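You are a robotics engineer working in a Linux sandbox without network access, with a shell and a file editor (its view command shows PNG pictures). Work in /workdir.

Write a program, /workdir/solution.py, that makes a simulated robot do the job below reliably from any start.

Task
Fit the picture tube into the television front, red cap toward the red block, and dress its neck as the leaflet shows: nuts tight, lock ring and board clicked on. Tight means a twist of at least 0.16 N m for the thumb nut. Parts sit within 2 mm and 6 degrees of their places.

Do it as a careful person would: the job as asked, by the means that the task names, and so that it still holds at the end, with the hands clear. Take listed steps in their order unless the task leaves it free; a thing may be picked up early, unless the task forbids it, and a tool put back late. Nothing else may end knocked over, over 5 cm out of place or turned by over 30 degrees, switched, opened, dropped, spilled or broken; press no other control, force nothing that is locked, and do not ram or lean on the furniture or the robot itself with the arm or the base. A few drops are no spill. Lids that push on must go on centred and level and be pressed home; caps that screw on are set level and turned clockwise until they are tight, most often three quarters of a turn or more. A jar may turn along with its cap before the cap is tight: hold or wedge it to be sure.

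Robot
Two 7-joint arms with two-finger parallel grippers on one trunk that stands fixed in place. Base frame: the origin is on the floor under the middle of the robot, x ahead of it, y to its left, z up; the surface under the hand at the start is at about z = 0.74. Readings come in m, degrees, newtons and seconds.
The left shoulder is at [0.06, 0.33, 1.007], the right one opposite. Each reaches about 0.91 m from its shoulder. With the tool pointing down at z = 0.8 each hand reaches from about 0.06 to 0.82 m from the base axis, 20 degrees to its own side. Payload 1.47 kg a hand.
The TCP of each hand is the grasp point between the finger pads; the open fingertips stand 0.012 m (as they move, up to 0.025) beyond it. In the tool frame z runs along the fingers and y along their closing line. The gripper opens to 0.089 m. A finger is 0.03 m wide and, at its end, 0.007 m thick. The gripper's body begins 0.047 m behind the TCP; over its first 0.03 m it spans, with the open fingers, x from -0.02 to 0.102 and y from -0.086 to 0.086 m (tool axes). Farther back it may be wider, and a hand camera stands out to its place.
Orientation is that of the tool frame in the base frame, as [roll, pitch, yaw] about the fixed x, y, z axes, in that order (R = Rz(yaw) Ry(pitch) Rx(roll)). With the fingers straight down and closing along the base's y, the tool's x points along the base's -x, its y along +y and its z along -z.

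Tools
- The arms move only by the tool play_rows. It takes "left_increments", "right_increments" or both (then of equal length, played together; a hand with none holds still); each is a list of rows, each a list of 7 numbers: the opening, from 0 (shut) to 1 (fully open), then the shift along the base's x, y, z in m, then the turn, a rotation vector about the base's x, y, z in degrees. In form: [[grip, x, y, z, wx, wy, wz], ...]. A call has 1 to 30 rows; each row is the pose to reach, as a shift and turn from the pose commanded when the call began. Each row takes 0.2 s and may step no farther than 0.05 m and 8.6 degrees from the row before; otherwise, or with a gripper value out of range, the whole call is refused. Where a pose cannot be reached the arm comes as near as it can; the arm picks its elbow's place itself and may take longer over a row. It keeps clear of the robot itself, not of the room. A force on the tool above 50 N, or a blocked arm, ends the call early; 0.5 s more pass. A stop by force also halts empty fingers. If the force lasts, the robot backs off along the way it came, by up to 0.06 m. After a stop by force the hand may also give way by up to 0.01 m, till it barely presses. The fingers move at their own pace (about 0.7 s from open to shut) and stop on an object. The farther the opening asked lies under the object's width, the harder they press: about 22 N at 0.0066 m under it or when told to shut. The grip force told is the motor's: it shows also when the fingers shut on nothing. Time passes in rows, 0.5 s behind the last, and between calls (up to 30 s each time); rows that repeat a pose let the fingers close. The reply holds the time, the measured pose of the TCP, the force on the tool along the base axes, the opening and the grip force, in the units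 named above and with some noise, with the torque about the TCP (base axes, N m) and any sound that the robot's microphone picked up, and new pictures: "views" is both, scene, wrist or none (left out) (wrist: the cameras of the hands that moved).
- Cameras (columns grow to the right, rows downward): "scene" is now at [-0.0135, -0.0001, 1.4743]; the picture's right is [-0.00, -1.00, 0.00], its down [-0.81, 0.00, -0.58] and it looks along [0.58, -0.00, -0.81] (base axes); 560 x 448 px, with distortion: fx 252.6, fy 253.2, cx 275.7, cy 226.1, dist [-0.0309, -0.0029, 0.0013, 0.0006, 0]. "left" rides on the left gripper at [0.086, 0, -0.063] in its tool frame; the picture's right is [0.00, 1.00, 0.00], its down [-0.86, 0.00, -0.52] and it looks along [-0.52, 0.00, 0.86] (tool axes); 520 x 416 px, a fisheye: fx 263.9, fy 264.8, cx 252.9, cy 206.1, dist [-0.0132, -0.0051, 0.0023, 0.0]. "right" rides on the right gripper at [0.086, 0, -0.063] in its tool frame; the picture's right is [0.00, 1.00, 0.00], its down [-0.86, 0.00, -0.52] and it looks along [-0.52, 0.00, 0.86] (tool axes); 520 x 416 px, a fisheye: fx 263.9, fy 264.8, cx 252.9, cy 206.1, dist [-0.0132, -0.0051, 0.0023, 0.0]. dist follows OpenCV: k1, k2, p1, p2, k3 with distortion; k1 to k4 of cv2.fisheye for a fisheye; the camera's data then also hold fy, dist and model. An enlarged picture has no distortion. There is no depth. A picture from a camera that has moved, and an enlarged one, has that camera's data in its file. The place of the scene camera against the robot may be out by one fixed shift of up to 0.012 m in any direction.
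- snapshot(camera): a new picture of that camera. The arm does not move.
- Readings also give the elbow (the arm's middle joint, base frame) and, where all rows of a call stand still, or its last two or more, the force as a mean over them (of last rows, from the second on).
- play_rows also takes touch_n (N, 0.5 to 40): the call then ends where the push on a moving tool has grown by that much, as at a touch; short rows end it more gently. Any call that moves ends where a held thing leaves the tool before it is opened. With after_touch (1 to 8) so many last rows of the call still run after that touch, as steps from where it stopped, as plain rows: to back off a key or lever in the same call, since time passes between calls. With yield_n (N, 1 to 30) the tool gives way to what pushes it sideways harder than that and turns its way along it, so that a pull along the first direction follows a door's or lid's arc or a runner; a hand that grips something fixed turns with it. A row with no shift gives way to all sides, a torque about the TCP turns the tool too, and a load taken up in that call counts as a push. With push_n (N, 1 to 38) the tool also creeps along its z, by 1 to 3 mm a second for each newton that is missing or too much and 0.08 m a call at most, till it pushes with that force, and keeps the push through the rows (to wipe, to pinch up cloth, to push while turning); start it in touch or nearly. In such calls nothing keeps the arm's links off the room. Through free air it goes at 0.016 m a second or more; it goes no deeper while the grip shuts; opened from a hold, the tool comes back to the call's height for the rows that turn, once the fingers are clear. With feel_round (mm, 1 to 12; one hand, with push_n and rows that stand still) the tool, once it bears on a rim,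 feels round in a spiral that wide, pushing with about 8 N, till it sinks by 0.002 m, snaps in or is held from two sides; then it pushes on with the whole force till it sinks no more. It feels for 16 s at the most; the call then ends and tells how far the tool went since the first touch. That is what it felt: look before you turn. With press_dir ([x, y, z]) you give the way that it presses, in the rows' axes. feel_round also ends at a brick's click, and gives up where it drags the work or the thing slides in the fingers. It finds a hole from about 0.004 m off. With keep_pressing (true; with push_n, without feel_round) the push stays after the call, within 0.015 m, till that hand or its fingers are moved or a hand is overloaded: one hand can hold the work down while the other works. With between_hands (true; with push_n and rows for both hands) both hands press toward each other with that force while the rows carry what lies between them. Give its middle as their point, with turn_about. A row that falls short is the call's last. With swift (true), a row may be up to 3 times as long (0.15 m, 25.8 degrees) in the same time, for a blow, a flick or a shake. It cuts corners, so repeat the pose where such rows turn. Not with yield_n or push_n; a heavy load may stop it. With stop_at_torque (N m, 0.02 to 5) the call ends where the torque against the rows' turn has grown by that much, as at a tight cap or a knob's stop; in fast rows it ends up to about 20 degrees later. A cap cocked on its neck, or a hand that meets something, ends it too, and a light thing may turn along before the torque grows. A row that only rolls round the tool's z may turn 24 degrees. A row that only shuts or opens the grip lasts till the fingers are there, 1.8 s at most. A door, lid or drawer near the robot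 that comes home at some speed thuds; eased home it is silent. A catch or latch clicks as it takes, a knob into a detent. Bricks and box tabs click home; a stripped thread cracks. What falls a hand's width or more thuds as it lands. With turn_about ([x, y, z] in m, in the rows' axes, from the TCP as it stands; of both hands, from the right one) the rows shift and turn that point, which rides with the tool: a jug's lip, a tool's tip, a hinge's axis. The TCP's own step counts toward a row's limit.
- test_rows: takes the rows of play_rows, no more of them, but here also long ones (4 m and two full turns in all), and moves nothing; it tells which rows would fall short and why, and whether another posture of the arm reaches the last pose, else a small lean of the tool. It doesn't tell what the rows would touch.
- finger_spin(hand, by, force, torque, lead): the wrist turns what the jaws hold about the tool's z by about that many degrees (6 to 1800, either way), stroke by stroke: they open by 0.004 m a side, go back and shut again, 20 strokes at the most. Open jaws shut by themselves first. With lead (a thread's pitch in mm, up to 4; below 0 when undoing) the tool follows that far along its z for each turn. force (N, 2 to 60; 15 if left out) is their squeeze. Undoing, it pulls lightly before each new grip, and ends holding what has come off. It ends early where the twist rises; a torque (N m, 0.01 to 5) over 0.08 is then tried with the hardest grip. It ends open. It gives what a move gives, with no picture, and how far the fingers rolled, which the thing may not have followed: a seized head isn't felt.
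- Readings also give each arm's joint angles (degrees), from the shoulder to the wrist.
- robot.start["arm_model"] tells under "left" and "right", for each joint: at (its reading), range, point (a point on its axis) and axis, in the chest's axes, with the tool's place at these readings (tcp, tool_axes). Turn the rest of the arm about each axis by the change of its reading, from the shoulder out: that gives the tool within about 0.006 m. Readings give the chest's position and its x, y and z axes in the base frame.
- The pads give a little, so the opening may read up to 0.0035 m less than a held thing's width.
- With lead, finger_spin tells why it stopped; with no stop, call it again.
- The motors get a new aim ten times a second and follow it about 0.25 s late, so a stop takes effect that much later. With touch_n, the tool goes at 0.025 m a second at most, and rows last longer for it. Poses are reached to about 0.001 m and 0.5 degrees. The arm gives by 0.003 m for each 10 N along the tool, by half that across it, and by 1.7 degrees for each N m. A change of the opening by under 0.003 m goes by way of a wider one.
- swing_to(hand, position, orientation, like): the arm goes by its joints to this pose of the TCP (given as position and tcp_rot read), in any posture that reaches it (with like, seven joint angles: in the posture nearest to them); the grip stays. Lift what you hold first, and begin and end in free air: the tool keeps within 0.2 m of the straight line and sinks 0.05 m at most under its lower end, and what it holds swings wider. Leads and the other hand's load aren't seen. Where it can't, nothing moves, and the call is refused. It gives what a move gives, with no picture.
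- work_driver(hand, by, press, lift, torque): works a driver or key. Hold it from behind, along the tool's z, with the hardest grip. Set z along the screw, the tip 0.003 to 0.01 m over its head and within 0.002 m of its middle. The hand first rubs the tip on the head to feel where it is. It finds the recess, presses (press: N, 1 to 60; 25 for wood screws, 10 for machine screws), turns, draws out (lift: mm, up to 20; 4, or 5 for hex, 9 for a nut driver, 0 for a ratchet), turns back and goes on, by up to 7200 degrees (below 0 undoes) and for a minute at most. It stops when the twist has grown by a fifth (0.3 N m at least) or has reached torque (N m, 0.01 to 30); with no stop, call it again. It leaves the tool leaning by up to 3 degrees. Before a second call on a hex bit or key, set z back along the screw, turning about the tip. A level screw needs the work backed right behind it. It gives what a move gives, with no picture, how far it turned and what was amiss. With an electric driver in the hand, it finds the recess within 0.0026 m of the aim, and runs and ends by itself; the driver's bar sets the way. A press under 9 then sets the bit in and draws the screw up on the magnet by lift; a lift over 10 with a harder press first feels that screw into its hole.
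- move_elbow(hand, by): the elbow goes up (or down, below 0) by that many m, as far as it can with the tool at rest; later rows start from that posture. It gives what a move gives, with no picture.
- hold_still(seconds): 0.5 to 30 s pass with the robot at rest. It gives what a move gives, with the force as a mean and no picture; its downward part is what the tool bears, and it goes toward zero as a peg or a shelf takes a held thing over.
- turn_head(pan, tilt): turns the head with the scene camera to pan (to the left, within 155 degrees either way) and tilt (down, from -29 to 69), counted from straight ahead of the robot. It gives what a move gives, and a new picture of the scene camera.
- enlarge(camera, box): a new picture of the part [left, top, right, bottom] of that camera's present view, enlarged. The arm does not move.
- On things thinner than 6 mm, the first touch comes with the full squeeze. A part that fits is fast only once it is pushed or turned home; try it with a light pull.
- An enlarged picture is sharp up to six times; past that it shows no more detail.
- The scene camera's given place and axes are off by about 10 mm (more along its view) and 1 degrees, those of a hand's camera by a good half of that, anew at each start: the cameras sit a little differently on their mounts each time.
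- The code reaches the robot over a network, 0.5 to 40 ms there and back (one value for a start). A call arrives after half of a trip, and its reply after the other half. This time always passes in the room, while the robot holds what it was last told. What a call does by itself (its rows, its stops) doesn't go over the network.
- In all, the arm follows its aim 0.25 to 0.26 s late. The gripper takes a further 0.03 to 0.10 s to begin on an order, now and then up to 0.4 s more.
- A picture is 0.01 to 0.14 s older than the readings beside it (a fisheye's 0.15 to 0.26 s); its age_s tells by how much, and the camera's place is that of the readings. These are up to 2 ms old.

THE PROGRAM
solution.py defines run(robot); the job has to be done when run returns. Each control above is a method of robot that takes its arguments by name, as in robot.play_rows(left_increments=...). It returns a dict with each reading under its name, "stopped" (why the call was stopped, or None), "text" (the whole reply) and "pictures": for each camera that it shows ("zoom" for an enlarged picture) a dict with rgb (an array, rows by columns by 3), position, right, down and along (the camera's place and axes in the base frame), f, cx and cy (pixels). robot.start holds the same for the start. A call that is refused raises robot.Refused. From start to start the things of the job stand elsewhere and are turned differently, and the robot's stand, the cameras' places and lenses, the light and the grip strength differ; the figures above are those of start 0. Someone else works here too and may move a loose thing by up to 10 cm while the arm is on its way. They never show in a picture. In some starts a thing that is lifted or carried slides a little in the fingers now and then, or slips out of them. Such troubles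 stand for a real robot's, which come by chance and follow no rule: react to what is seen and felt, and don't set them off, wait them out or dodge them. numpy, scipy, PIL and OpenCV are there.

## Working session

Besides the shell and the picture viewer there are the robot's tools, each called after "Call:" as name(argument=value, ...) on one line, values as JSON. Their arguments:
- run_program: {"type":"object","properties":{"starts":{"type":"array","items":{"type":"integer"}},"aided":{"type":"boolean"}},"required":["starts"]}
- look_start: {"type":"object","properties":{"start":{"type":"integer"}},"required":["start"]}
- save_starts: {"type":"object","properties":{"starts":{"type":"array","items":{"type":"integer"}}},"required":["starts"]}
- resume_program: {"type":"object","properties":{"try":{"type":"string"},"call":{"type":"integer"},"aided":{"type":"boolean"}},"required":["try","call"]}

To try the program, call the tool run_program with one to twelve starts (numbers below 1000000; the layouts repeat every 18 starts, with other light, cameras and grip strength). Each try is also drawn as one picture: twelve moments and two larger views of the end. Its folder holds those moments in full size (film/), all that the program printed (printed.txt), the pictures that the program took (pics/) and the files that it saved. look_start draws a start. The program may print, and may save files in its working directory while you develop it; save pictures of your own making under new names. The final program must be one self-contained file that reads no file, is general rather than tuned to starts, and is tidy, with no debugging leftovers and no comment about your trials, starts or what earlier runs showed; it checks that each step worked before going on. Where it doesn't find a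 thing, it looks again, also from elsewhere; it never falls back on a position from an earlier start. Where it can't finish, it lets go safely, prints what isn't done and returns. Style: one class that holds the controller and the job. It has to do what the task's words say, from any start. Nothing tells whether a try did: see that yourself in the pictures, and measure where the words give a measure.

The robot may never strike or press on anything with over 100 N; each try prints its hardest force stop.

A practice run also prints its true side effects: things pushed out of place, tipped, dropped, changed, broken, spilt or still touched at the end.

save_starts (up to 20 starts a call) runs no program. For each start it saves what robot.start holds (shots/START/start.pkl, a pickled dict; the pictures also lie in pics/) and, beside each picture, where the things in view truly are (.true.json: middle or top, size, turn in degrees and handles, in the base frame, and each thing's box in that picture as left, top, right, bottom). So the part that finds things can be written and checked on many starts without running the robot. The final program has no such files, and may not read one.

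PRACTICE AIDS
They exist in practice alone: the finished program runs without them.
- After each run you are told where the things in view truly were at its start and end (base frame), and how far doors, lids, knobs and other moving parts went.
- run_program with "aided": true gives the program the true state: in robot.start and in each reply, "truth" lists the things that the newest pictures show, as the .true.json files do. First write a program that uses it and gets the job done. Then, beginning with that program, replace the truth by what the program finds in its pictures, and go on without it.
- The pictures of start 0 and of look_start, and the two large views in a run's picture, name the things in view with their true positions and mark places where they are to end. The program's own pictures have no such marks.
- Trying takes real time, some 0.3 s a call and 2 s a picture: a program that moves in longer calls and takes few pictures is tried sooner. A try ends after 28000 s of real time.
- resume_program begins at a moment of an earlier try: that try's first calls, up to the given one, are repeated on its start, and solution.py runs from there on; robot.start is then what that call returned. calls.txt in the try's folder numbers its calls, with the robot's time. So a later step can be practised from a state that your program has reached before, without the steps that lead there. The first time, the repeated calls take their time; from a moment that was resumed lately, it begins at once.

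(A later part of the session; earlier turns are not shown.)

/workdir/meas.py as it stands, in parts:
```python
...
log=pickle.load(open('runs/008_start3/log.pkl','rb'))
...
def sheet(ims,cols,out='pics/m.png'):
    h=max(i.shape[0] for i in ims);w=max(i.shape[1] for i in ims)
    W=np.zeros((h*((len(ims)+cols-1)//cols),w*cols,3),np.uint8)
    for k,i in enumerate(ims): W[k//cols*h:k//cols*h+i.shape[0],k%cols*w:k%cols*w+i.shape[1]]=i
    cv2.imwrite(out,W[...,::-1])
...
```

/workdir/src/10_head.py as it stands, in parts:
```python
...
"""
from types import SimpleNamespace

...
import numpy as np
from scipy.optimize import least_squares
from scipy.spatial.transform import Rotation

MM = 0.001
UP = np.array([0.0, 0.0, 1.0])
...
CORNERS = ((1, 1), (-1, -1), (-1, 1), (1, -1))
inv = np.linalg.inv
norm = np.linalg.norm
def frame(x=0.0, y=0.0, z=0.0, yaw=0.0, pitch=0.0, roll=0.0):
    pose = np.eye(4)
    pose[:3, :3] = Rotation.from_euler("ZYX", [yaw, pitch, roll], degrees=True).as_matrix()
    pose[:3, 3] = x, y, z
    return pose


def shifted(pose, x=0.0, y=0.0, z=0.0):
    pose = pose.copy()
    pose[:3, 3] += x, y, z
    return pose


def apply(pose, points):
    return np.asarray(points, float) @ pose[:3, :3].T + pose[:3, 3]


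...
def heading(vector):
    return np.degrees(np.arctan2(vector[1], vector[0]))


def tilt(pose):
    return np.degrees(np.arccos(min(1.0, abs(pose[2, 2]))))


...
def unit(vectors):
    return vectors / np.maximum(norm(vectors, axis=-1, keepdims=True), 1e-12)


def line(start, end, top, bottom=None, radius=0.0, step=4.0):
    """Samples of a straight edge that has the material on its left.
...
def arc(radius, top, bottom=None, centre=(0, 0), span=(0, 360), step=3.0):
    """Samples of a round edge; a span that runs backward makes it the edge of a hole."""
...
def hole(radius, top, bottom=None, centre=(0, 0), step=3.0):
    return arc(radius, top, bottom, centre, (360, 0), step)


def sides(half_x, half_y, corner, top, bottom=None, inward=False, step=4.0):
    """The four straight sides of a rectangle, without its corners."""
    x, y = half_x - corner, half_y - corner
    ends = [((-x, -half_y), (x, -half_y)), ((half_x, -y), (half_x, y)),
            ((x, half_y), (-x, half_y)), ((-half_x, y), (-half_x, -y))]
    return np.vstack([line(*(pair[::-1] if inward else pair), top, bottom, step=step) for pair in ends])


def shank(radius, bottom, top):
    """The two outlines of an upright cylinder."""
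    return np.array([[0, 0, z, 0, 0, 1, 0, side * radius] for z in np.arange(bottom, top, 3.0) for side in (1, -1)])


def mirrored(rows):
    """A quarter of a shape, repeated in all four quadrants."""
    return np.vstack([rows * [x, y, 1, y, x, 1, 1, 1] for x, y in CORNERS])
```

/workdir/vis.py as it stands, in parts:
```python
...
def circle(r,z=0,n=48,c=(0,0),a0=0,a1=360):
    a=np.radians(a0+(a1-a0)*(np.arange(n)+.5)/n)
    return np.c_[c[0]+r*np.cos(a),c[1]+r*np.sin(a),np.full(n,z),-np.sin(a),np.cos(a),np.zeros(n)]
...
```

View /workdir/pics/m.png

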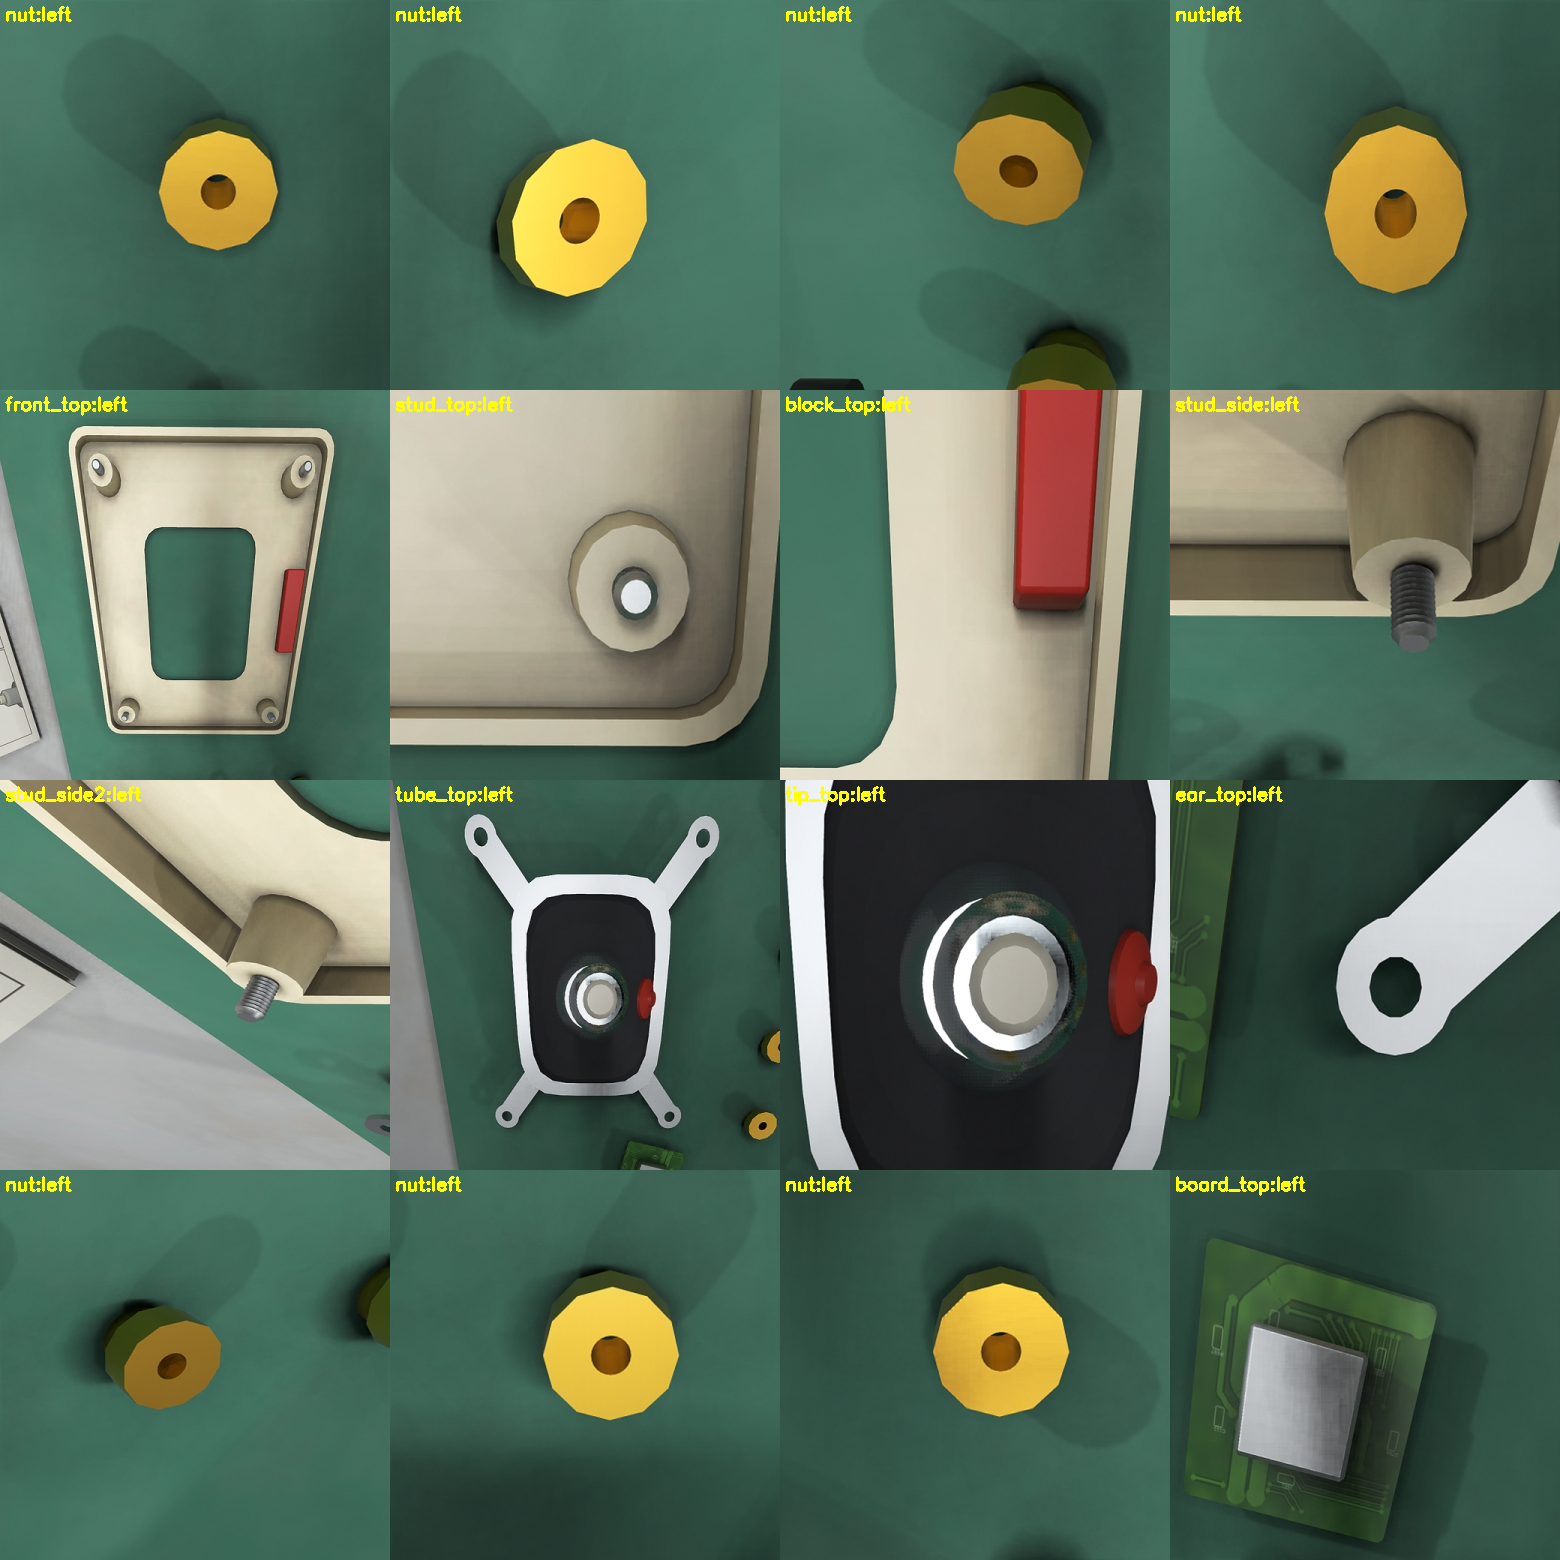

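```bash
cd /workdir && cat > pick.py <<'EOF'
import pickle,numpy as np,cv2,sys
from meas import sheet
W=int(sys.argv[1]); ims=[]
for a in sys.argv[2:]:
    r,idx=a.split(':'); log=pickle.load(open(f'runs/{r}/log.pkl','rb'))
    for i in idx.split(','):
        l=log[int(i)]
        im=np.array(l['pic']['rgb']).copy(); im=cv2.resize(im,(W,int(W*im.shape[0]/im.shape[1])),interpolation=cv2.INTER_AREA); cv2.putText(im,i+' '+l['tag'],(5,16),0,0.5,(255,255,0),1); ims.append(im)
sheet(ims,1560//W)
EOF
python pick.py 312 009_start3:2,4,5,6,7,8 013_start3:0,3,5,7,8,9,10,11,12,13,15,22,30 014_start3:0,1,7,8,9,12
```

```text
(no output)
```

View /workdir/pics/m.png

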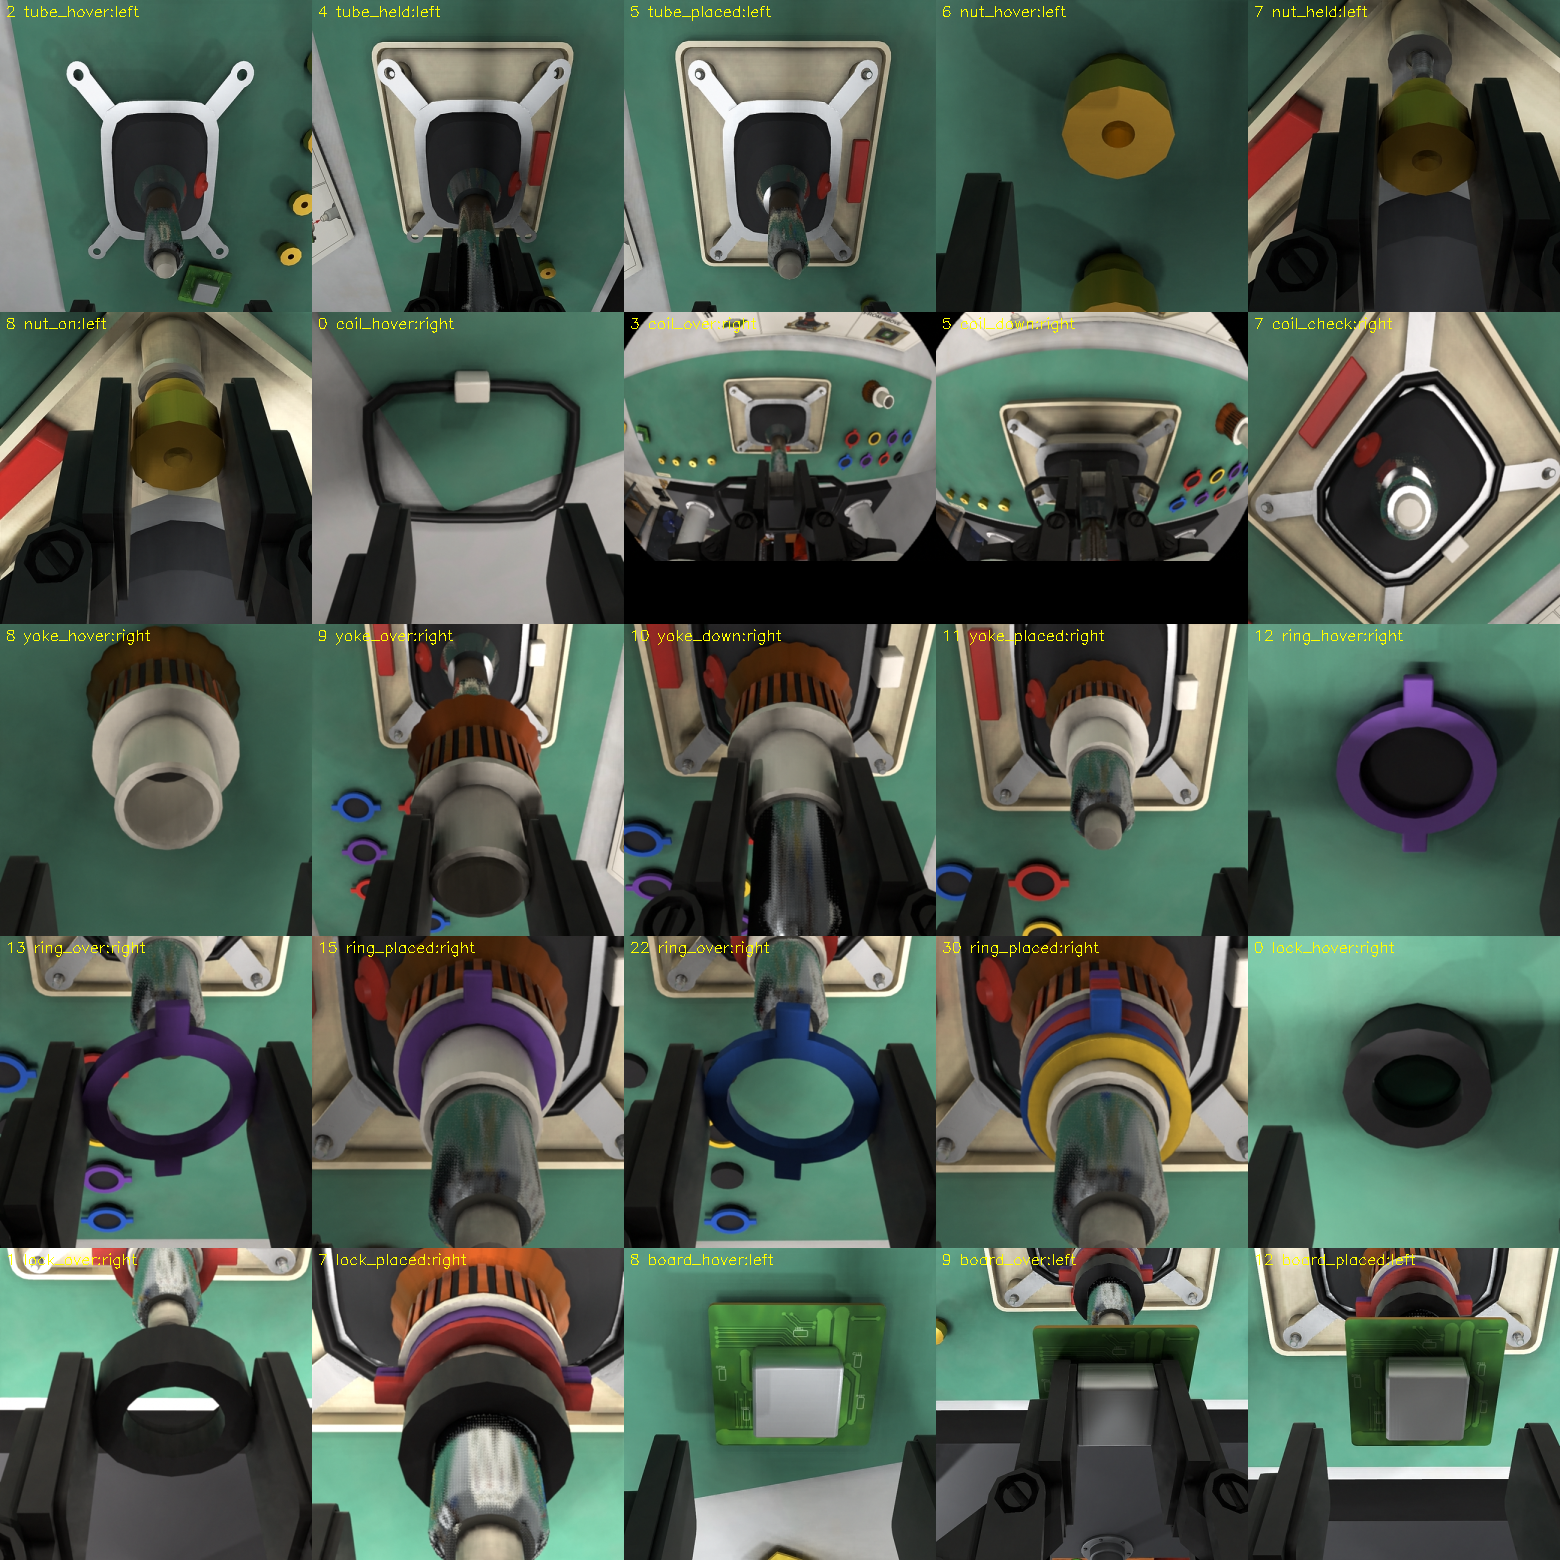

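```bash
cd /workdir && python - <<'EOF'
import pickle,numpy as np
from scipy.spatial.transform import Rotation as R
np.set_printoptions(precision=4,suppress=True,linewidth=200)
log=pickle.load(open('runs/008_start3/log.pkl','rb'))
for l in log[:7]:
    p=l['pic']; r=l['read']; h=l['tag'].split(':')[1]
    T=R.from_euler('xyz',r[h+'_tcp_rot'],degrees=True).as_matrix()
    print(p['position'],p['along'],r[h+'_position'],r[h+'_tcp_rot'], (np.array(p['position'])-r[h+'_position'])@T, np.array(p['along'])@T,p['f'],p['cx'],p['cy'])
print(log[0]['pic'].keys()); print(log[0]['read'])
print(np.load('corr3_left.npy'),np.load('corr3_right.npy'))
EOF
python pick.py 520 014_start3:3,10,2 008_start3:16,27,29
```

```text
[0.3386 0.1852 0.9794] [ 0.0014  0.5148 -0.8573] [0.3391, 0.2714, 0.9154] [179.9, -0.1, -90.3] [ 0.0863  0.0002 -0.0638] [-0.5163 -0.0002  0.8564] 1491.1 259.1 678.6
[0.388  0.2446 0.9308] [ 0.0019  0.515  -0.8572] [0.3887, 0.3304, 0.8669] [179.9, -0.1, -90.3] [ 0.0859  0.0004 -0.0637] [-0.5165 -0.0007  0.8563] 1124.4 -173.1 974.2
[0.2874 0.1448 0.9295] [ 0.0016  0.5148 -0.8574] [0.288, 0.2308, 0.8655] [179.9, -0.1, -90.3] [ 0.0861  0.0003 -0.0638] [-0.5163 -0.0004  0.8565] 1453.5 663.3 233.2
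[0.339  0.195  0.9415] [ 0.0004  0.7769 -0.6296] [0.3393, 0.2974, 0.911] [-180.0, 19.9, -89.9] [ 0.0859  0.0005 -0.0635] [-0.5162 -0.0018  0.8564] 1256.4 252.9 1170.1
[ 0.4636 -0.001   1.0507] [-0.0001  0.5163 -0.8564] [0.4638, 0.0851, 0.9866] [-180.0, 0.0, -89.9] [ 0.0861  0.0004 -0.0641] [-0.5163 -0.0008  0.8564] 425.8 258.2 525.5
[0.3986 0.0848 0.9305] [-0.0003  0.5166 -0.8562] [0.3986, 0.1709, 0.8668] [-180.0, 0.0, -89.9] [ 0.0861  0.0002 -0.0637] [-0.5166 -0.0006  0.8562] 1380.1 265.3 975.5
[0.3986 0.0848 0.9305] [-0.0003  0.5166 -0.8562] [0.3986, 0.1709, 0.8668] [-180.0, 0.0, -89.9] [ 0.0861  0.0002 -0.0637] [-0.5166 -0.0006  0.8562] 905.6 261.6 1156.9
dict_keys(['position', 'right', 'down', 'along', 'f', 'cx', 'cy', 'age_s', 'rgb'])
{'stopped': None, 'text': "t: 9.0\nleft_position: [0.3391, 0.2714, 0.9154]\nleft_tcp_rot: [179.9, -0.1, -90.3]\nleft_force: [0.6, 0.4, -0.1]\nleft_mean force: [0.07, 0.09, -0.29]\nleft_moment: [0.01, 0.01, -0.01]\nleft_grip_width: 0.0886\nleft_finger_force: 0.0\nleft_joint angles: [12.7, -34.3, -0.9, 156.4, -0.4, 58.0, -78.1]\nleft_elbow: [-0.059, 0.358, 1.283]\nright_position: [0.35, -0.3504, 1.0506]\nright_tcp_rot: [-179.9, 0.0, 90.3]\nright_force: [0.0, 0.7, -0.5]\nright_mean force: [0.08, 0.0, 0.01]\nright_moment: [0.02, -0.01, -0.03]\nright_grip_width: 0.0886\nright_finger_force: 0.0\nright_joint angles: [27.4, -41.0, -22.2, 135.2, -14.4, 83.9, -78.4]\nright_elbow: [-0.072, -0.4164, 1.2604]\nleft joints allow a turn about the tool's z of: [160.0, -310.0]\nchest position: [-0.0002, 0.0001, 1.007]\nchest axes: [[1.0, 0.0, 0.0], [0.0, 1.0, 0.0], [0.0, 0.0, 1.0]]\nhead pan, tilt: [-0.2, 54.7]", 't': 9.0, 'left_position': [0.3391, 0.2714, 0.9154], 'left_tcp_rot': [179.9, -0.1, -90.3], 'left_force': [0.6, 0.4, -0.1], 'left_mean force':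 [0.07, 0.09, -0.29], 'left_moment': [0.01, 0.01, -0.01], 'left_grip_width': 0.0886, 'left_finger_force': 0.0, 'left_joint angles': [12.7, -34.3, -0.9, 156.4, -0.4, 58.0, -78.1], 'left_elbow': [-0.059, 0.358, 1.283], 'right_position': [0.35, -0.3504, 1.0506], 'right_tcp_rot': [-179.9, 0.0, 90.3], 'right_force': [0.0, 0.7, -0.5], 'right_mean force': [0.08, 0.0, 0.01], 'right_moment': [0.02, -0.01, -0.03], 'right_grip_width': 0.0886, 'right_finger_force': 0.0, 'right_joint angles': [27.4, -41.0, -22.2, 135.2, -14.4, 83.9, -78.4], 'right_elbow': [-0.072, -0.4164, 1.2604], "left joints allow a turn about the tool's z of": [160.0, -310.0], 'chest position': [-0.0002, 0.0001, 1.007], 'chest axes': [[1.0, 0.0, 0.0], [0.0, 1.0, 0.0], [0.0, 0.0, 1.0]], 'head pan, tilt': [-0.2, 54.7]}
[-0.0066  0.0022 -0.0035  0.005  -0.0047  0.0037] [-0.0041 -0.0009  0.0073  0.0049 -0.0014  0.0003]
```

View /workdir/pics/m.png

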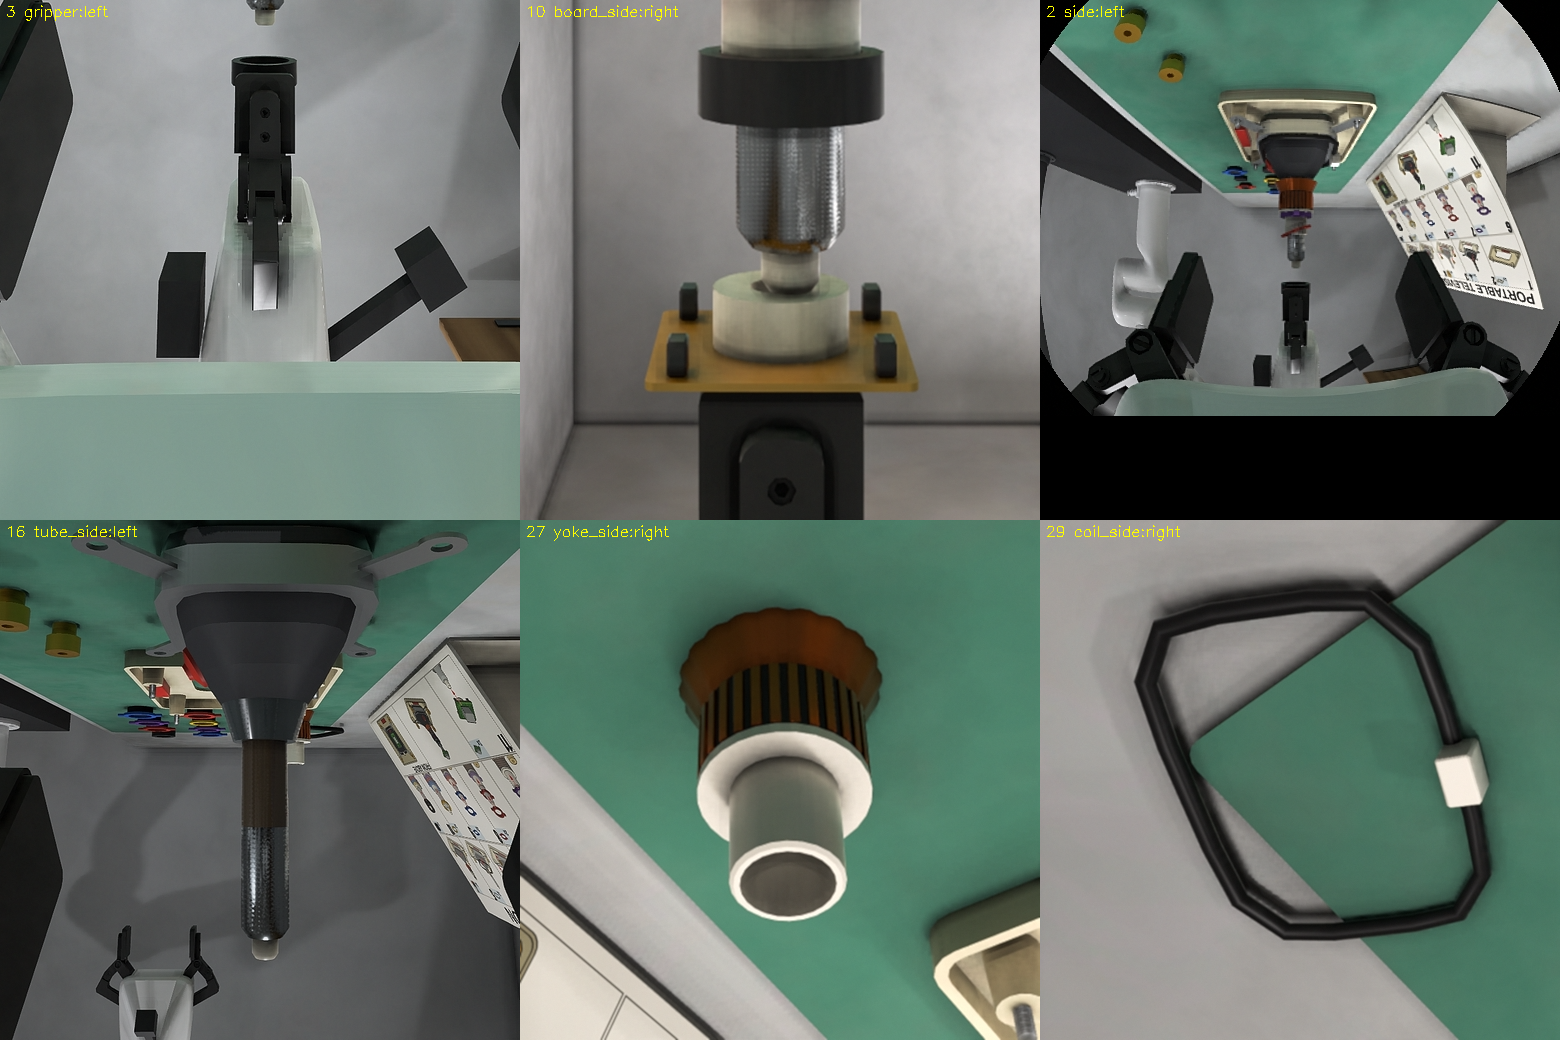

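```bash
cd /workdir && cat >> src/10_head.py <<'EOF'


def path(corners, top, bottom=None, radius=0.0, step=4.0):
    return np.vstack([line(a, b, top, bottom, radius, step) for a, b in zip(corners, corners[1:])])


def spots(top, *places):
    return np.array([[x, y, top, 1, 0, 0, 0, 0] for x, y in places], float)


def project(view, points):
    local = apply(inv(view.pose), points)
    return view.centre + view.focal * local[..., :2] / np.maximum(local[..., 2:], MM)


def sample(image, pixels):
    pixels = pixels.astype(np.float32)
    return cv2.remap(image, pixels[..., 0], pixels[..., 1], cv2.INTER_LINEAR, borderMode=cv2.BORDER_REPLICATE)


def nudged(pose, change):
    """The pose after a shift (mm) and a turn (degrees) about its own origin, both along the base axes."""
    pose = shifted(pose, *change[:3] * MM)
    pose[:3, :3] = Rotation.from_rotvec(change[3:6], degrees=True).as_matrix() @ pose[:3, :3]
    return pose


def solve(errors, spread):
    """Robust least squares: the change that makes the errors small, each unknown held by its expected spread."""
    change = np.zeros(len(spread))
    free = np.diag(spread)[np.nonzero(spread)]
    for _ in range(4):
        error = errors(change @ free.T @ free * 0 + change)
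    return change
EOF
python - <<'EOF'
import re
s=open('/workdir/src/10_head.py').read()
i=s.index('def solve(')
s=s[:i]+'''def solve(errors, spread):
    """Robust least squares: the change that makes the errors small, each unknown held to its expected spread."""
    axes = np.diag(spread)[np.nonzero(spread)]
    amount = np.zeros(len(axes))
    for _ in range(5):
        error = errors(amount @ axes)
        slopes = np.array([errors(amount @ axes + 1e-3 * axis) - error for axis in axes]) / 1e-3
        weighted = slopes / (1 + error ** 2)
        amount -= np.linalg.solve(weighted @ slopes.T + np.eye(len(axes)), weighted @ error + amount)
    return amount @ axes
'''
s=s.replace('from scipy.optimize import least_squares\n','')
open('/workdir/src/10_head.py','w').write(s)
EOF
cat > src/20_parts.py <<'EOF'


def part(name, edges, paint, symmetry, solids=(), **handling):
    """A kind of part: its edges, its coloured patches, the turn that maps it on itself (0 if it is round)."""
    edges = np.vstack(edges)
    return SimpleNamespace(name=name, edges=edges, paint=paint, symmetry=symmetry, solids=solids,
                           radius=norm(edges[:, :2], axis=1).max(), height=edges[:, 2].max(), **handling)


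def magnet(colour):
    tab = np.vstack([line((27.5, 0), (27.5, 3.5), 3, 0, step=1.8), line((27.5, 3.5), (21, 3.5), 3, 0, step=1.6)])
    return part(f"{colour} ring",
                [mirrored(tab), mirrored(arc(20.4, 3, 0, span=(13, 90), step=2)), hole(14.55, 3, 0, step=2)],
                [(colour, arc(17.5, 3)), (colour, spots(3, (24, 0), (-24, 0)))], 180)


STUDS = [(82.0 * x, 66.0 * y) for x, y in CORNERS]
RIM_EDGES = [sides(105, 87.5, 16, 14, 0), sides(101, 83.5, 12, 14, 3, inward=True)]
BLOCK = ("red", line((-26, -73), (26, -73), 14))
WIRE = [(0, -47.5), (19, -47.5), (42, -45.5), (58, -33), (61, -14), (61, 0)]
DODECAGON = [(11.5 * np.cos(a), 11.5 * np.sin(a)) for a in np.radians(np.arange(15, 376, 30))]

RIM = part("television front", RIM_EDGES, [BLOCK, ("pale", sides(103, 85.5, 16, 14))], 360)
FRONT = part("television front",
             RIM_EDGES + [sides(56, 43, 14, 3, 0, inward=True)] + [arc(7.9, 24, centre=stud) for stud in STUDS],
             [BLOCK, ("pale", sides(80, 55, 10, 3, step=10))], 360)
TUBE = part("picture tube",
            [mirrored(np.vstack([hole(4.1, 23, 21, STUDS[0], 2), arc(9.4, 23, 21, STUDS[0], (-60, 140), 2),
                                 line((66.6, 42.6), (82.6, 55.6), 23, 21), line((72, 68.8), (56, 55.9), 23, 21)])),
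             sides(64.5, 51.7, 26, 29), sides(55, 42.5, 22, 29, inward=True), shank(11.25, 100, 172)],
            [("red", spots(52, (0, -37), (4, -37), (-4, -37))), ("dark", sides(46, 34, 16, 36, step=8))], 360,
            solids=[(11, 178), (22, 90), (36, 60)])
NUT = part("thumb nut", [path(DODECAGON, 20, 8, step=1.2), hole(3.4, 20, step=1)],
           [("yellow", arc(7.3, 20))], 30)
COIL = part("coil",
            [mirrored(path(WIRE, 9.5, radius=side))for side in (3.25, -3.25)]
            + [sides(9, 6, 1.5, 19, step=2) + [0, 50, 0, 0, 0, 0, 0, 0]],
            [("dark", mirrored(path(WIRE[1:], 9.5))), ("pale", spots(19, (0, 50), (5, 50), (-5, 50)))], 360)
YOKE = part("yoke", [arc(14.1, 67, step=2), hole(11.6, 68, step=2), arc(22.4, 40, step=2), shank(14.1, 44, 66),
                     arc(28, 2)],
            [("copper", arc(26, 7)), ("pale", arc(18.5, 40))], 0, solids=[(13.8, 67), (22, 40)])
MAGNETS = [magnet(colour) for colour in ("purple", "red", "blue")]
SPACER = part("spacer", [arc(19.45, 3, 0, step=2), hole(14.6, 3, 0, step=2)], [("yellow", arc(17, 3))], 0)
LOCK = part("lock ring", [arc(18.8, 13, 0, step=2), hole(11.6, 13, 0, step=2)], [("dark", arc(15.2, 13))], 0)
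BOARD = part("board", [sides(26, 26, 3, 14.2, 12.6, step=2), sides(13, 13, 2, 27, 14.2, step=2)],
             [("green", sides(21, 21, 0, 14.2)), ("pale", sides(8, 8, 0, 27))], 90, solids=[(14, 26)])

HUES = {"mat": (-0.55, -0.22), "red": (1.3, -0.05), "blue": (-0.6, 0.75), "purple": (0.55, 0.85),
        "yellow": (0.22, -1.3), "green": (-0.45, -0.95), "grey": (0.03, -0.05), "copper": (0.85, -1.0)}
LEVEL = np.array([20, 20, 0, 0, 0, 20.0])
FREE = np.array([20, 20, 10, 10, 10, 20.0])
EOF
cat > src/30_see.py <<'EOF'


class TelevisionAssembler:
    """Controls both arms and carries out the leaflet."""

    # ---- Measuring parts in pictures

    @staticmethod
    def hand_boxes(opening):
        """The hand as boxes in the tool frame (mm): two corners each, fingers first."""
        gap = opening / 2
        finger = [[(-15, gap, -30), (15, gap + 8, 24)], [(-9, gap, -30), (9, gap + 15, 12)],
                  [(-16, gap, -47), (16, gap + 24, -14)], [(-10, 0, -100), (10, gap + 42, -42)]]
        body = [[(-24, -42, -125), (24, 42, -47)], [(-56, -16, -125), (0, 16, -78)],
                [(0, -22, -125), (112, 22, -60)], [(-48, -48, -300), (48, 48, -125)]]
        return np.sort(np.vstack([finger, np.array(finger) * [1, -1, 1], body]), axis=1)

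    def visible(self, view, points):
        """Which points lie in the picture and not behind a finger."""
        pixels = project(view, points)
        seen = ((pixels > 4) & (pixels < np.array(view.rgb.shape[1::-1]) - 5)).all(-1)
        if view.tool is not None:
            eye = apply(inv(view.tool), view.pose[:3, 3]) / MM
            sight = apply(inv(view.tool), points) / MM - eye + 1e-9
            for low, high in self.hand_boxes(view.opening + 1)[:9]:
                ends = np.stack([(low - eye) / sight, (high - eye) / sight])
                enters, leaves = ends.min(0).max(-1), ends.max(0).min(-1)
                seen &= (enters > leaves) | (enters > 0.995) | (leaves < 0)
        return seen

    def contour(self, view, kind, pose, reach):
        """The points (m, in the part's frame) where a part shows a clear edge, and the tangents there."""
        eye = apply(inv(pose), view.pose[:3, 3]) / MM
        points, tangents, drop, rod = np.split(kind.edges, [3, 6, 7], axis=1)
        points = points + rod * unit(np.cross(tangents, eye - points))
        sight = unit(eye - points)
        facing = (np.cross(tangents, UP) * sight).sum(1)
        wall = facing * drop[:, 0] * view.focal / norm(eye - points, axis=1)
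        wide = wall > 1.5 * reach + 1
        top = wide | (wall < 0.7)
        points = np.vstack([points[top], (points - drop * UP)[wide]])
        tangents = np.vstack([tangents[top], tangents[wide]])
        seen = self.visible(view, apply(pose, points * MM))
        for radius, height in kind.solids:
            sight = eye - points
            way = sight[:, :2] * ((height - points[:, 2]) / sight[:, 2])[:, None]
            along = np.clip(-(points[:, :2] * way).sum(1) / ((way ** 2).sum(1) + 1e-9), 0, 1)
            seen &= (norm(points[:, :2] + along[:, None] * way, axis=1) > radius) | (points[:, 2] > height - 0.5)
        return points[seen] * MM, tangents[seen]

    def match(self, view, kind, pose, reach):
        """Pairs the contour with the edges that the picture shows within reach (pixels) of it."""
        points, tangents = self.contour(view, kind, pose, reach)
        if len(points) < 10:
            return None
        pixels = project(view, apply(pose, points))
        along = unit(project(view, apply(pose, points + 1e-4 * tangents)) - pixels)
        normals = along[:, ::-1] * [1, -1]
        steps = np.arange(-reach - 1, reach + 1.01, 0.5)
        across = pixels[:, None] + steps[:, None] * normals[:, None]
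        profile = np.mean([sample(view.rgb, across + side * along[:, None]) for side in (-2, 0, 2)], axis=0)
        slope = norm(profile[:, 2:] - profile[:, :-2], axis=2)
        peaks = (slope[:, 1:-1] > slope[:, :-2]) & (slope[:, 1:-1] >= slope[:, 2:])
        ranked = peaks * slope[:, 1:-1] * np.exp(-0.5 * (steps[2:-2] / reach) ** 2)
        best, rows = ranked.argmax(1), np.arange(len(points))
        before, peak, after = (slope[rows, best + k] for k in range(3))
        offset = steps[best + 2] + 0.25 * np.clip((before - after) / np.minimum(before - 2 * peak + after, -1e-6), -1, 1)
        contrast = ranked.max(1) / (profile.mean((1, 2)) + 25)
        return SimpleNamespace(points=points, pixels=pixels + offset[:, None] * normals, normals=normals,
                               offset=offset, weight=np.clip((contrast - 0.03) / 0.1, 0, 1))

    @staticmethod
    def misfit(view, pose, pairs):
        return pairs.weight * ((project(view, apply(pose, pairs.points)) - pairs.pixels) * pairs.normals).sum(1)

    def fit(self, view, kind, pose, spread):
        """Draws a pose onto the edges in the picture. Returns it, and the share of the contour that agrees."""
        pixel = norm(pose[:3, 3] - view.pose[:3, 3]) / view.focal / MM
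        for reach in np.clip(np.array([1.5, 1.0, 0.6, 0.4]) / pixel, 2, 10):
            pairs = self.match(view, kind, pose, reach)
            if pairs is None:
                return pose, 0.0
            change = solve(lambda change: self.misfit(view, nudged(pose, change), pairs) * 3 / reach, spread)
            pose = nudged(pose, change)
        agreeing = np.abs(self.misfit(view, pose, pairs)) < pairs.weight * max(1.0, 0.25 / pixel)
        return pose, np.mean(agreeing & (pairs.weight > 0.2))

    @staticmethod
    def colours(rgb, name, middle_grey):
        """Where a picture has the named colour."""
        tone = np.log(rgb + 10)
        hue = tone[..., ::2] - tone[..., 1:2]
        nearest = np.argmin([((hue - np.float32(each)) ** 2).sum(-1) for each in HUES.values()], axis=0)
        if name == "dark":
            return (rgb.max(-1) < 0.7 * middle_grey) & np.isin(nearest, [0, 6])
        if name == "pale":
            return (rgb.max(-1) > 0.6 * middle_grey) & (nearest == 6)
        return nearest == list(HUES).index(name)

    def scan(self, view, kind, pose, reach, turn, cell):
        """Scores every place within reach (mm) and turn (degrees) of a pose, by edge directions and colours.

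        Returns the best score for each cell of a square grid about the pose, and the turn that gave it.
        """
        cells, border = int(reach / cell), int(kind.radius / cell) + 6
        steps = np.arange(-cells - border, cells + border + 1) * cell
        grid = np.stack([*np.meshgrid(steps, steps, indexing="ij"), np.zeros((len(steps),) * 2)], axis=-1)
        blur = 0.4 * cell * MM * view.focal / norm(pose[:3, 3] - view.pose[:3, 3])
        image = cv2.GaussianBlur(view.rgb, (0, 0), max(blur, 0.3))
        middle_grey = np.median(view.rgb[::4, ::4].max(-1))

        @functools.cache
        def layer(height):
            points = apply(pose, (grid + height * UP) * MM)
            return sample(image, project(view, points)), self.visible(view, points)

        def soften(values, height):
            return cv2.GaussianBlur(np.float32(values * layer(height)[1]), (0, 0), 0.6)

        terms = []
        edges = kind.edges[kind.edges[:, 5] == 0]
        edges = edges[::max(1, len(edges) // 70)].copy()
        edges[:, :3] += edges[:, 7:] * np.cross(edges[:, 3:6], UP)
        for height in np.unique(edges[:, 2]):
            dx, dy = np.gradient(np.log(layer(height)[0] + 20), axis=(0, 1))
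            total = (dx ** 2 + dy ** 2).sum(-1) + 0.012
            maps = [soften(each.sum(-1) / total, height) for each in (dy ** 2 - dx ** 2, -2 * dx * dy)]
            terms.append((edges[edges[:, 2] == height], maps, 1 / len(edges)))
        for name, rows in kind.paint:
            maps = [soften(self.colours(layer(rows[0, 2])[0], name, middle_grey), rows[0, 2])]
            terms.append((rows, maps, 1 / len(rows) / len(kind.paint)))

        size = 2 * cells + 1
        best, turns = np.full((size, size), -1.0, np.float32), np.zeros((size, size))
        turn = min(turn, kind.symmetry / 2)
        for angle in np.linspace(-turn, turn, 1 + 2 * round(np.radians(turn) * kind.radius / cell / 1.5)):
            score, spin = np.zeros_like(best), frame(yaw=angle)
            for rows, maps, weight in terms:
                corners = np.rint(apply(spin, rows[:, :3])[:, :2] / cell).astype(int) + border
                doubled = 2 * (np.arctan2(rows[:, 4], rows[:, 3]) + np.radians(angle))
                gains = np.c_[np.cos(doubled), np.sin(doubled)] if len(maps) == 2 else np.ones((len(rows), 1))
                for (i, j), gain in zip(corners, np.float32(weight * gains)):
                    for values, factor in zip(maps, gain):
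                        score += factor * values[i:i + size, j:j + size]
            turns[score > best] = angle
            best = np.maximum(best, score)
        return best, turns

    def detect(self, view, kind, pose, reach, turn=180, cell=None, count=1):
        """The likeliest places of a kind of part near a pose, best first, each with its score (up to 2)."""
        cell = cell or max(kind.radius / 24, reach / 300)
        scores, turns = self.scan(view, kind, pose, reach, turn, cell)
        found = []
        for _ in range(count):
            i, j = np.unravel_index(scores.argmax(), scores.shape)
            x, y = (np.array([i, j]) - len(scores) // 2) * cell * MM
            found.append((pose @ frame(x, y, 0, turns[i, j]), float(scores[i, j])))
            cv2.circle(scores, (int(j), int(i)), int(1.5 * kind.radius / cell), -1, -1)
        return found

    def measure(self, view, kind, guess, reach, turn=180):
        """Finds a part near a guess. It keeps the guess's height and slant unless the picture shows otherwise."""
        pose, score = self.detect(view, kind, guess, reach, turn)[0]
        cell = kind.radius / 24
        if cell > 1.5:
            pose, _ = self.detect(view, kind, pose, 2 * cell, 5, 1.2)[0]
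        held, held_share = self.fit(view, kind, pose, LEVEL)
        free, free_share = self.fit(view, kind, self.fit(view, kind, held, FREE)[0], FREE)
        return SimpleNamespace(score=score, held=held, held_share=held_share, free=free, free_share=free_share)
EOF
sed -i 's/^from types import SimpleNamespace/import functools\nfrom types import SimpleNamespace/' src/10_head.py
cat > off.py <<'EOF'
import pickle,sys,time,numpy as np,cv2
exec(open('src/10_head.py').read()+open('src/20_parts.py').read()+open('src/30_see.py').read())
from meas import sheet
np.set_printoptions(precision=2,suppress=True,linewidth=200)
A=TelevisionAssembler.__new__(TelevisionAssembler)
LOG={}
def getview(run,i):
    if run not in LOG: LOG[run]=pickle.load(open(f'runs/{run}/log.pkl','rb'))
    l=LOG[run][i]; p=l['pic']; h=l['tag'].split(':')[1]; r=l['read']
    c=np.load(f'corr3_{h}.npy') if 'start3' in run else np.zeros(6)
    Ax=np.array([p['right'],p['down'],p['along']]); u,_,vt=np.linalg.svd(Ax); Ax=u@vt
    pose=np.eye(4); pose[:3,3]=np.array(p['position'])+Ax.T@c[:3]; pose[:3,:3]=(Rotation.from_rotvec(c[3:]).as_matrix()@Ax).T
    tool=frame(*r[h+'_position'],*r[h+'_tcp_rot'][::-1])
    return SimpleNamespace(pose=pose,focal=p['f'],centre=np.array([p['cx'],p['cy']]),rgb=cv2.GaussianBlur(np.float32(p['rgb']),(0,0),0.8),tool=tool,opening=r[h+'_grip_width']/MM,tag=l['tag'])
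def draw(v,kind,pose,text='',S=1.5):
    im=cv2.resize(np.uint8(255*(v.rgb/255)**0.7),None,fx=S,fy=S,interpolation=cv2.INTER_CUBIC)
    m=A.match(v,kind,pose,2.5)
    if m is not None:
        for q,o,w in zip(project(v,apply(pose,m.points)),m.offset,m.weight):
            q=(q+0.5)*S-0.5
            cv2.circle(im,(int(q[0]*16),int(q[1]*16)),20,(0,255,0) if abs(o)<1.2 and w>0.2 else (255,0,255),-1,cv2.LINE_AA,4)
    cv2.putText(im,text,(5,18),0,0.55,(255,255,0),2)
    return im
def desc(p): return '%.1f %.1f %.1f yaw %.1f tilt %.1f'%(*(p[:3,3]*1000),heading(p[:,0]),tilt(p))
EOF
cat > t1.py <<'EOF'
from off import *
Z=0.747
cases=[('008_start3',4,FRONT,frame(.475,.02,Z,-60)),('008_start3',9,TUBE,frame(.49,.27,Z,-60)),('009_start3',2,TUBE,frame(.49,.27,Z,-60)),('009_start3',6,NUT,frame(.345,.25,Z)),
('013_start3',0,COIL,frame(.57,-.39,0.744)),('013_start3',8,YOKE,frame(.54,-.21,Z)),('013_start3',12,MAGNETS[0],frame(.345,-.245,.755)),('013_start3',27,SPACER,frame(.41,-.245,.755)),('014_start3',0,LOCK,frame(.345,-.385,Z)),('014_start3',8,BOARD,frame(.435,.415,Z)),
('009_start3',5,RIM,frame(.475,.02,Z,-60)),('009_start3',5,TUBE,frame(.475,.02,Z+.004,-60))]
ims=[]
for run,i,k,g in cases:
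    v=getview(run,i); t=time.time(); r=A.measure(v,k,g,30)
    print(v.tag,k.name,'score %.2f'%r.score,'|',desc(r.held),'%.2f'%r.held_share,'|',desc(r.free),'%.2f'%r.free_share,'%.2fs'%(time.time()-t))
    ims.append(draw(v,k,r.held,v.tag,1))
sheet(ims,3)
EOF
python t1.py
```

```text
front_top:left television front score 1.40 | 465.0 15.2 747.0 yaw -90.0 tilt 0.0 1.00 | 465.0 15.2 747.1 yaw -90.0 tilt 0.1 1.00 1.29s
tube_top:left picture tube score 1.37 | 484.9 275.4 747.0 yaw -90.0 tilt 0.0 0.85 | 485.0 275.3 746.2 yaw -90.0 tilt 0.1 0.90 1.12s
tube_hover:left picture tube score 1.30 | 484.7 275.3 747.0 yaw -90.0 tilt 0.0 0.81 | 484.8 275.4 746.8 yaw -90.0 tilt 0.1 0.82 1.05s
nut_hover:left thumb nut score 1.80 | 339.6 245.0 747.0 yaw 15.0 tilt 0.0 0.83 | 339.6 246.6 745.7 yaw 15.0 tilt 1.8 1.00 0.24s
coil_hover:right coil score 1.59 | 567.5 -401.2 744.0 yaw 65.1 tilt 0.0 0.48 | 569.5 -402.3 740.5 yaw 65.1 tilt 1.6 0.70 0.63s
yoke_hover:right yoke score 1.07 | 535.7 -200.6 747.0 yaw 3.9 tilt 0.0 0.68 | 535.5 -200.0 747.7 yaw 19.2 tilt 0.2 0.73 0.31s
ring_hover:right purple ring score 1.76 | 340.6 -240.7 755.0 yaw -0.1 tilt 0.0 0.99 | 340.8 -240.7 755.3 yaw -0.1 tilt 0.1 0.93 0.39s
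ring_hover:right spacer score 1.86 | 415.3 -240.6 755.0 yaw 12.1 tilt 0.0 1.00 | 415.4 -240.6 755.1 yaw 16.4 tilt 0.3 1.00 0.19s
lock_hover:right lock ring score 1.78 | 340.8 -381.0 747.0 yaw 21.0 tilt 0.0 0.82 | 340.0 -381.0 746.0 yaw 11.8 tilt 0.3 0.77 0.18s
board_hover:left board score 1.61 | 429.3 410.5 747.0 yaw -13.4 tilt 0.0 0.84 | 429.5 411.2 746.6 yaw -13.5 tilt 1.5 0.81 0.32s
tube_placed:left television front score 1.30 | 464.7 15.5 747.0 yaw -90.0 tilt 0.0 0.91 | 464.8 15.5 747.3 yaw -90.0 tilt 0.2 0.91 0.87s
tube_placed:left picture tube score 1.17 | 464.8 15.0 751.0 yaw -89.9 tilt 0.0 0.82 | 464.9 15.0 750.6 yaw -89.9 tilt 0.1 0.83 1.16s
```

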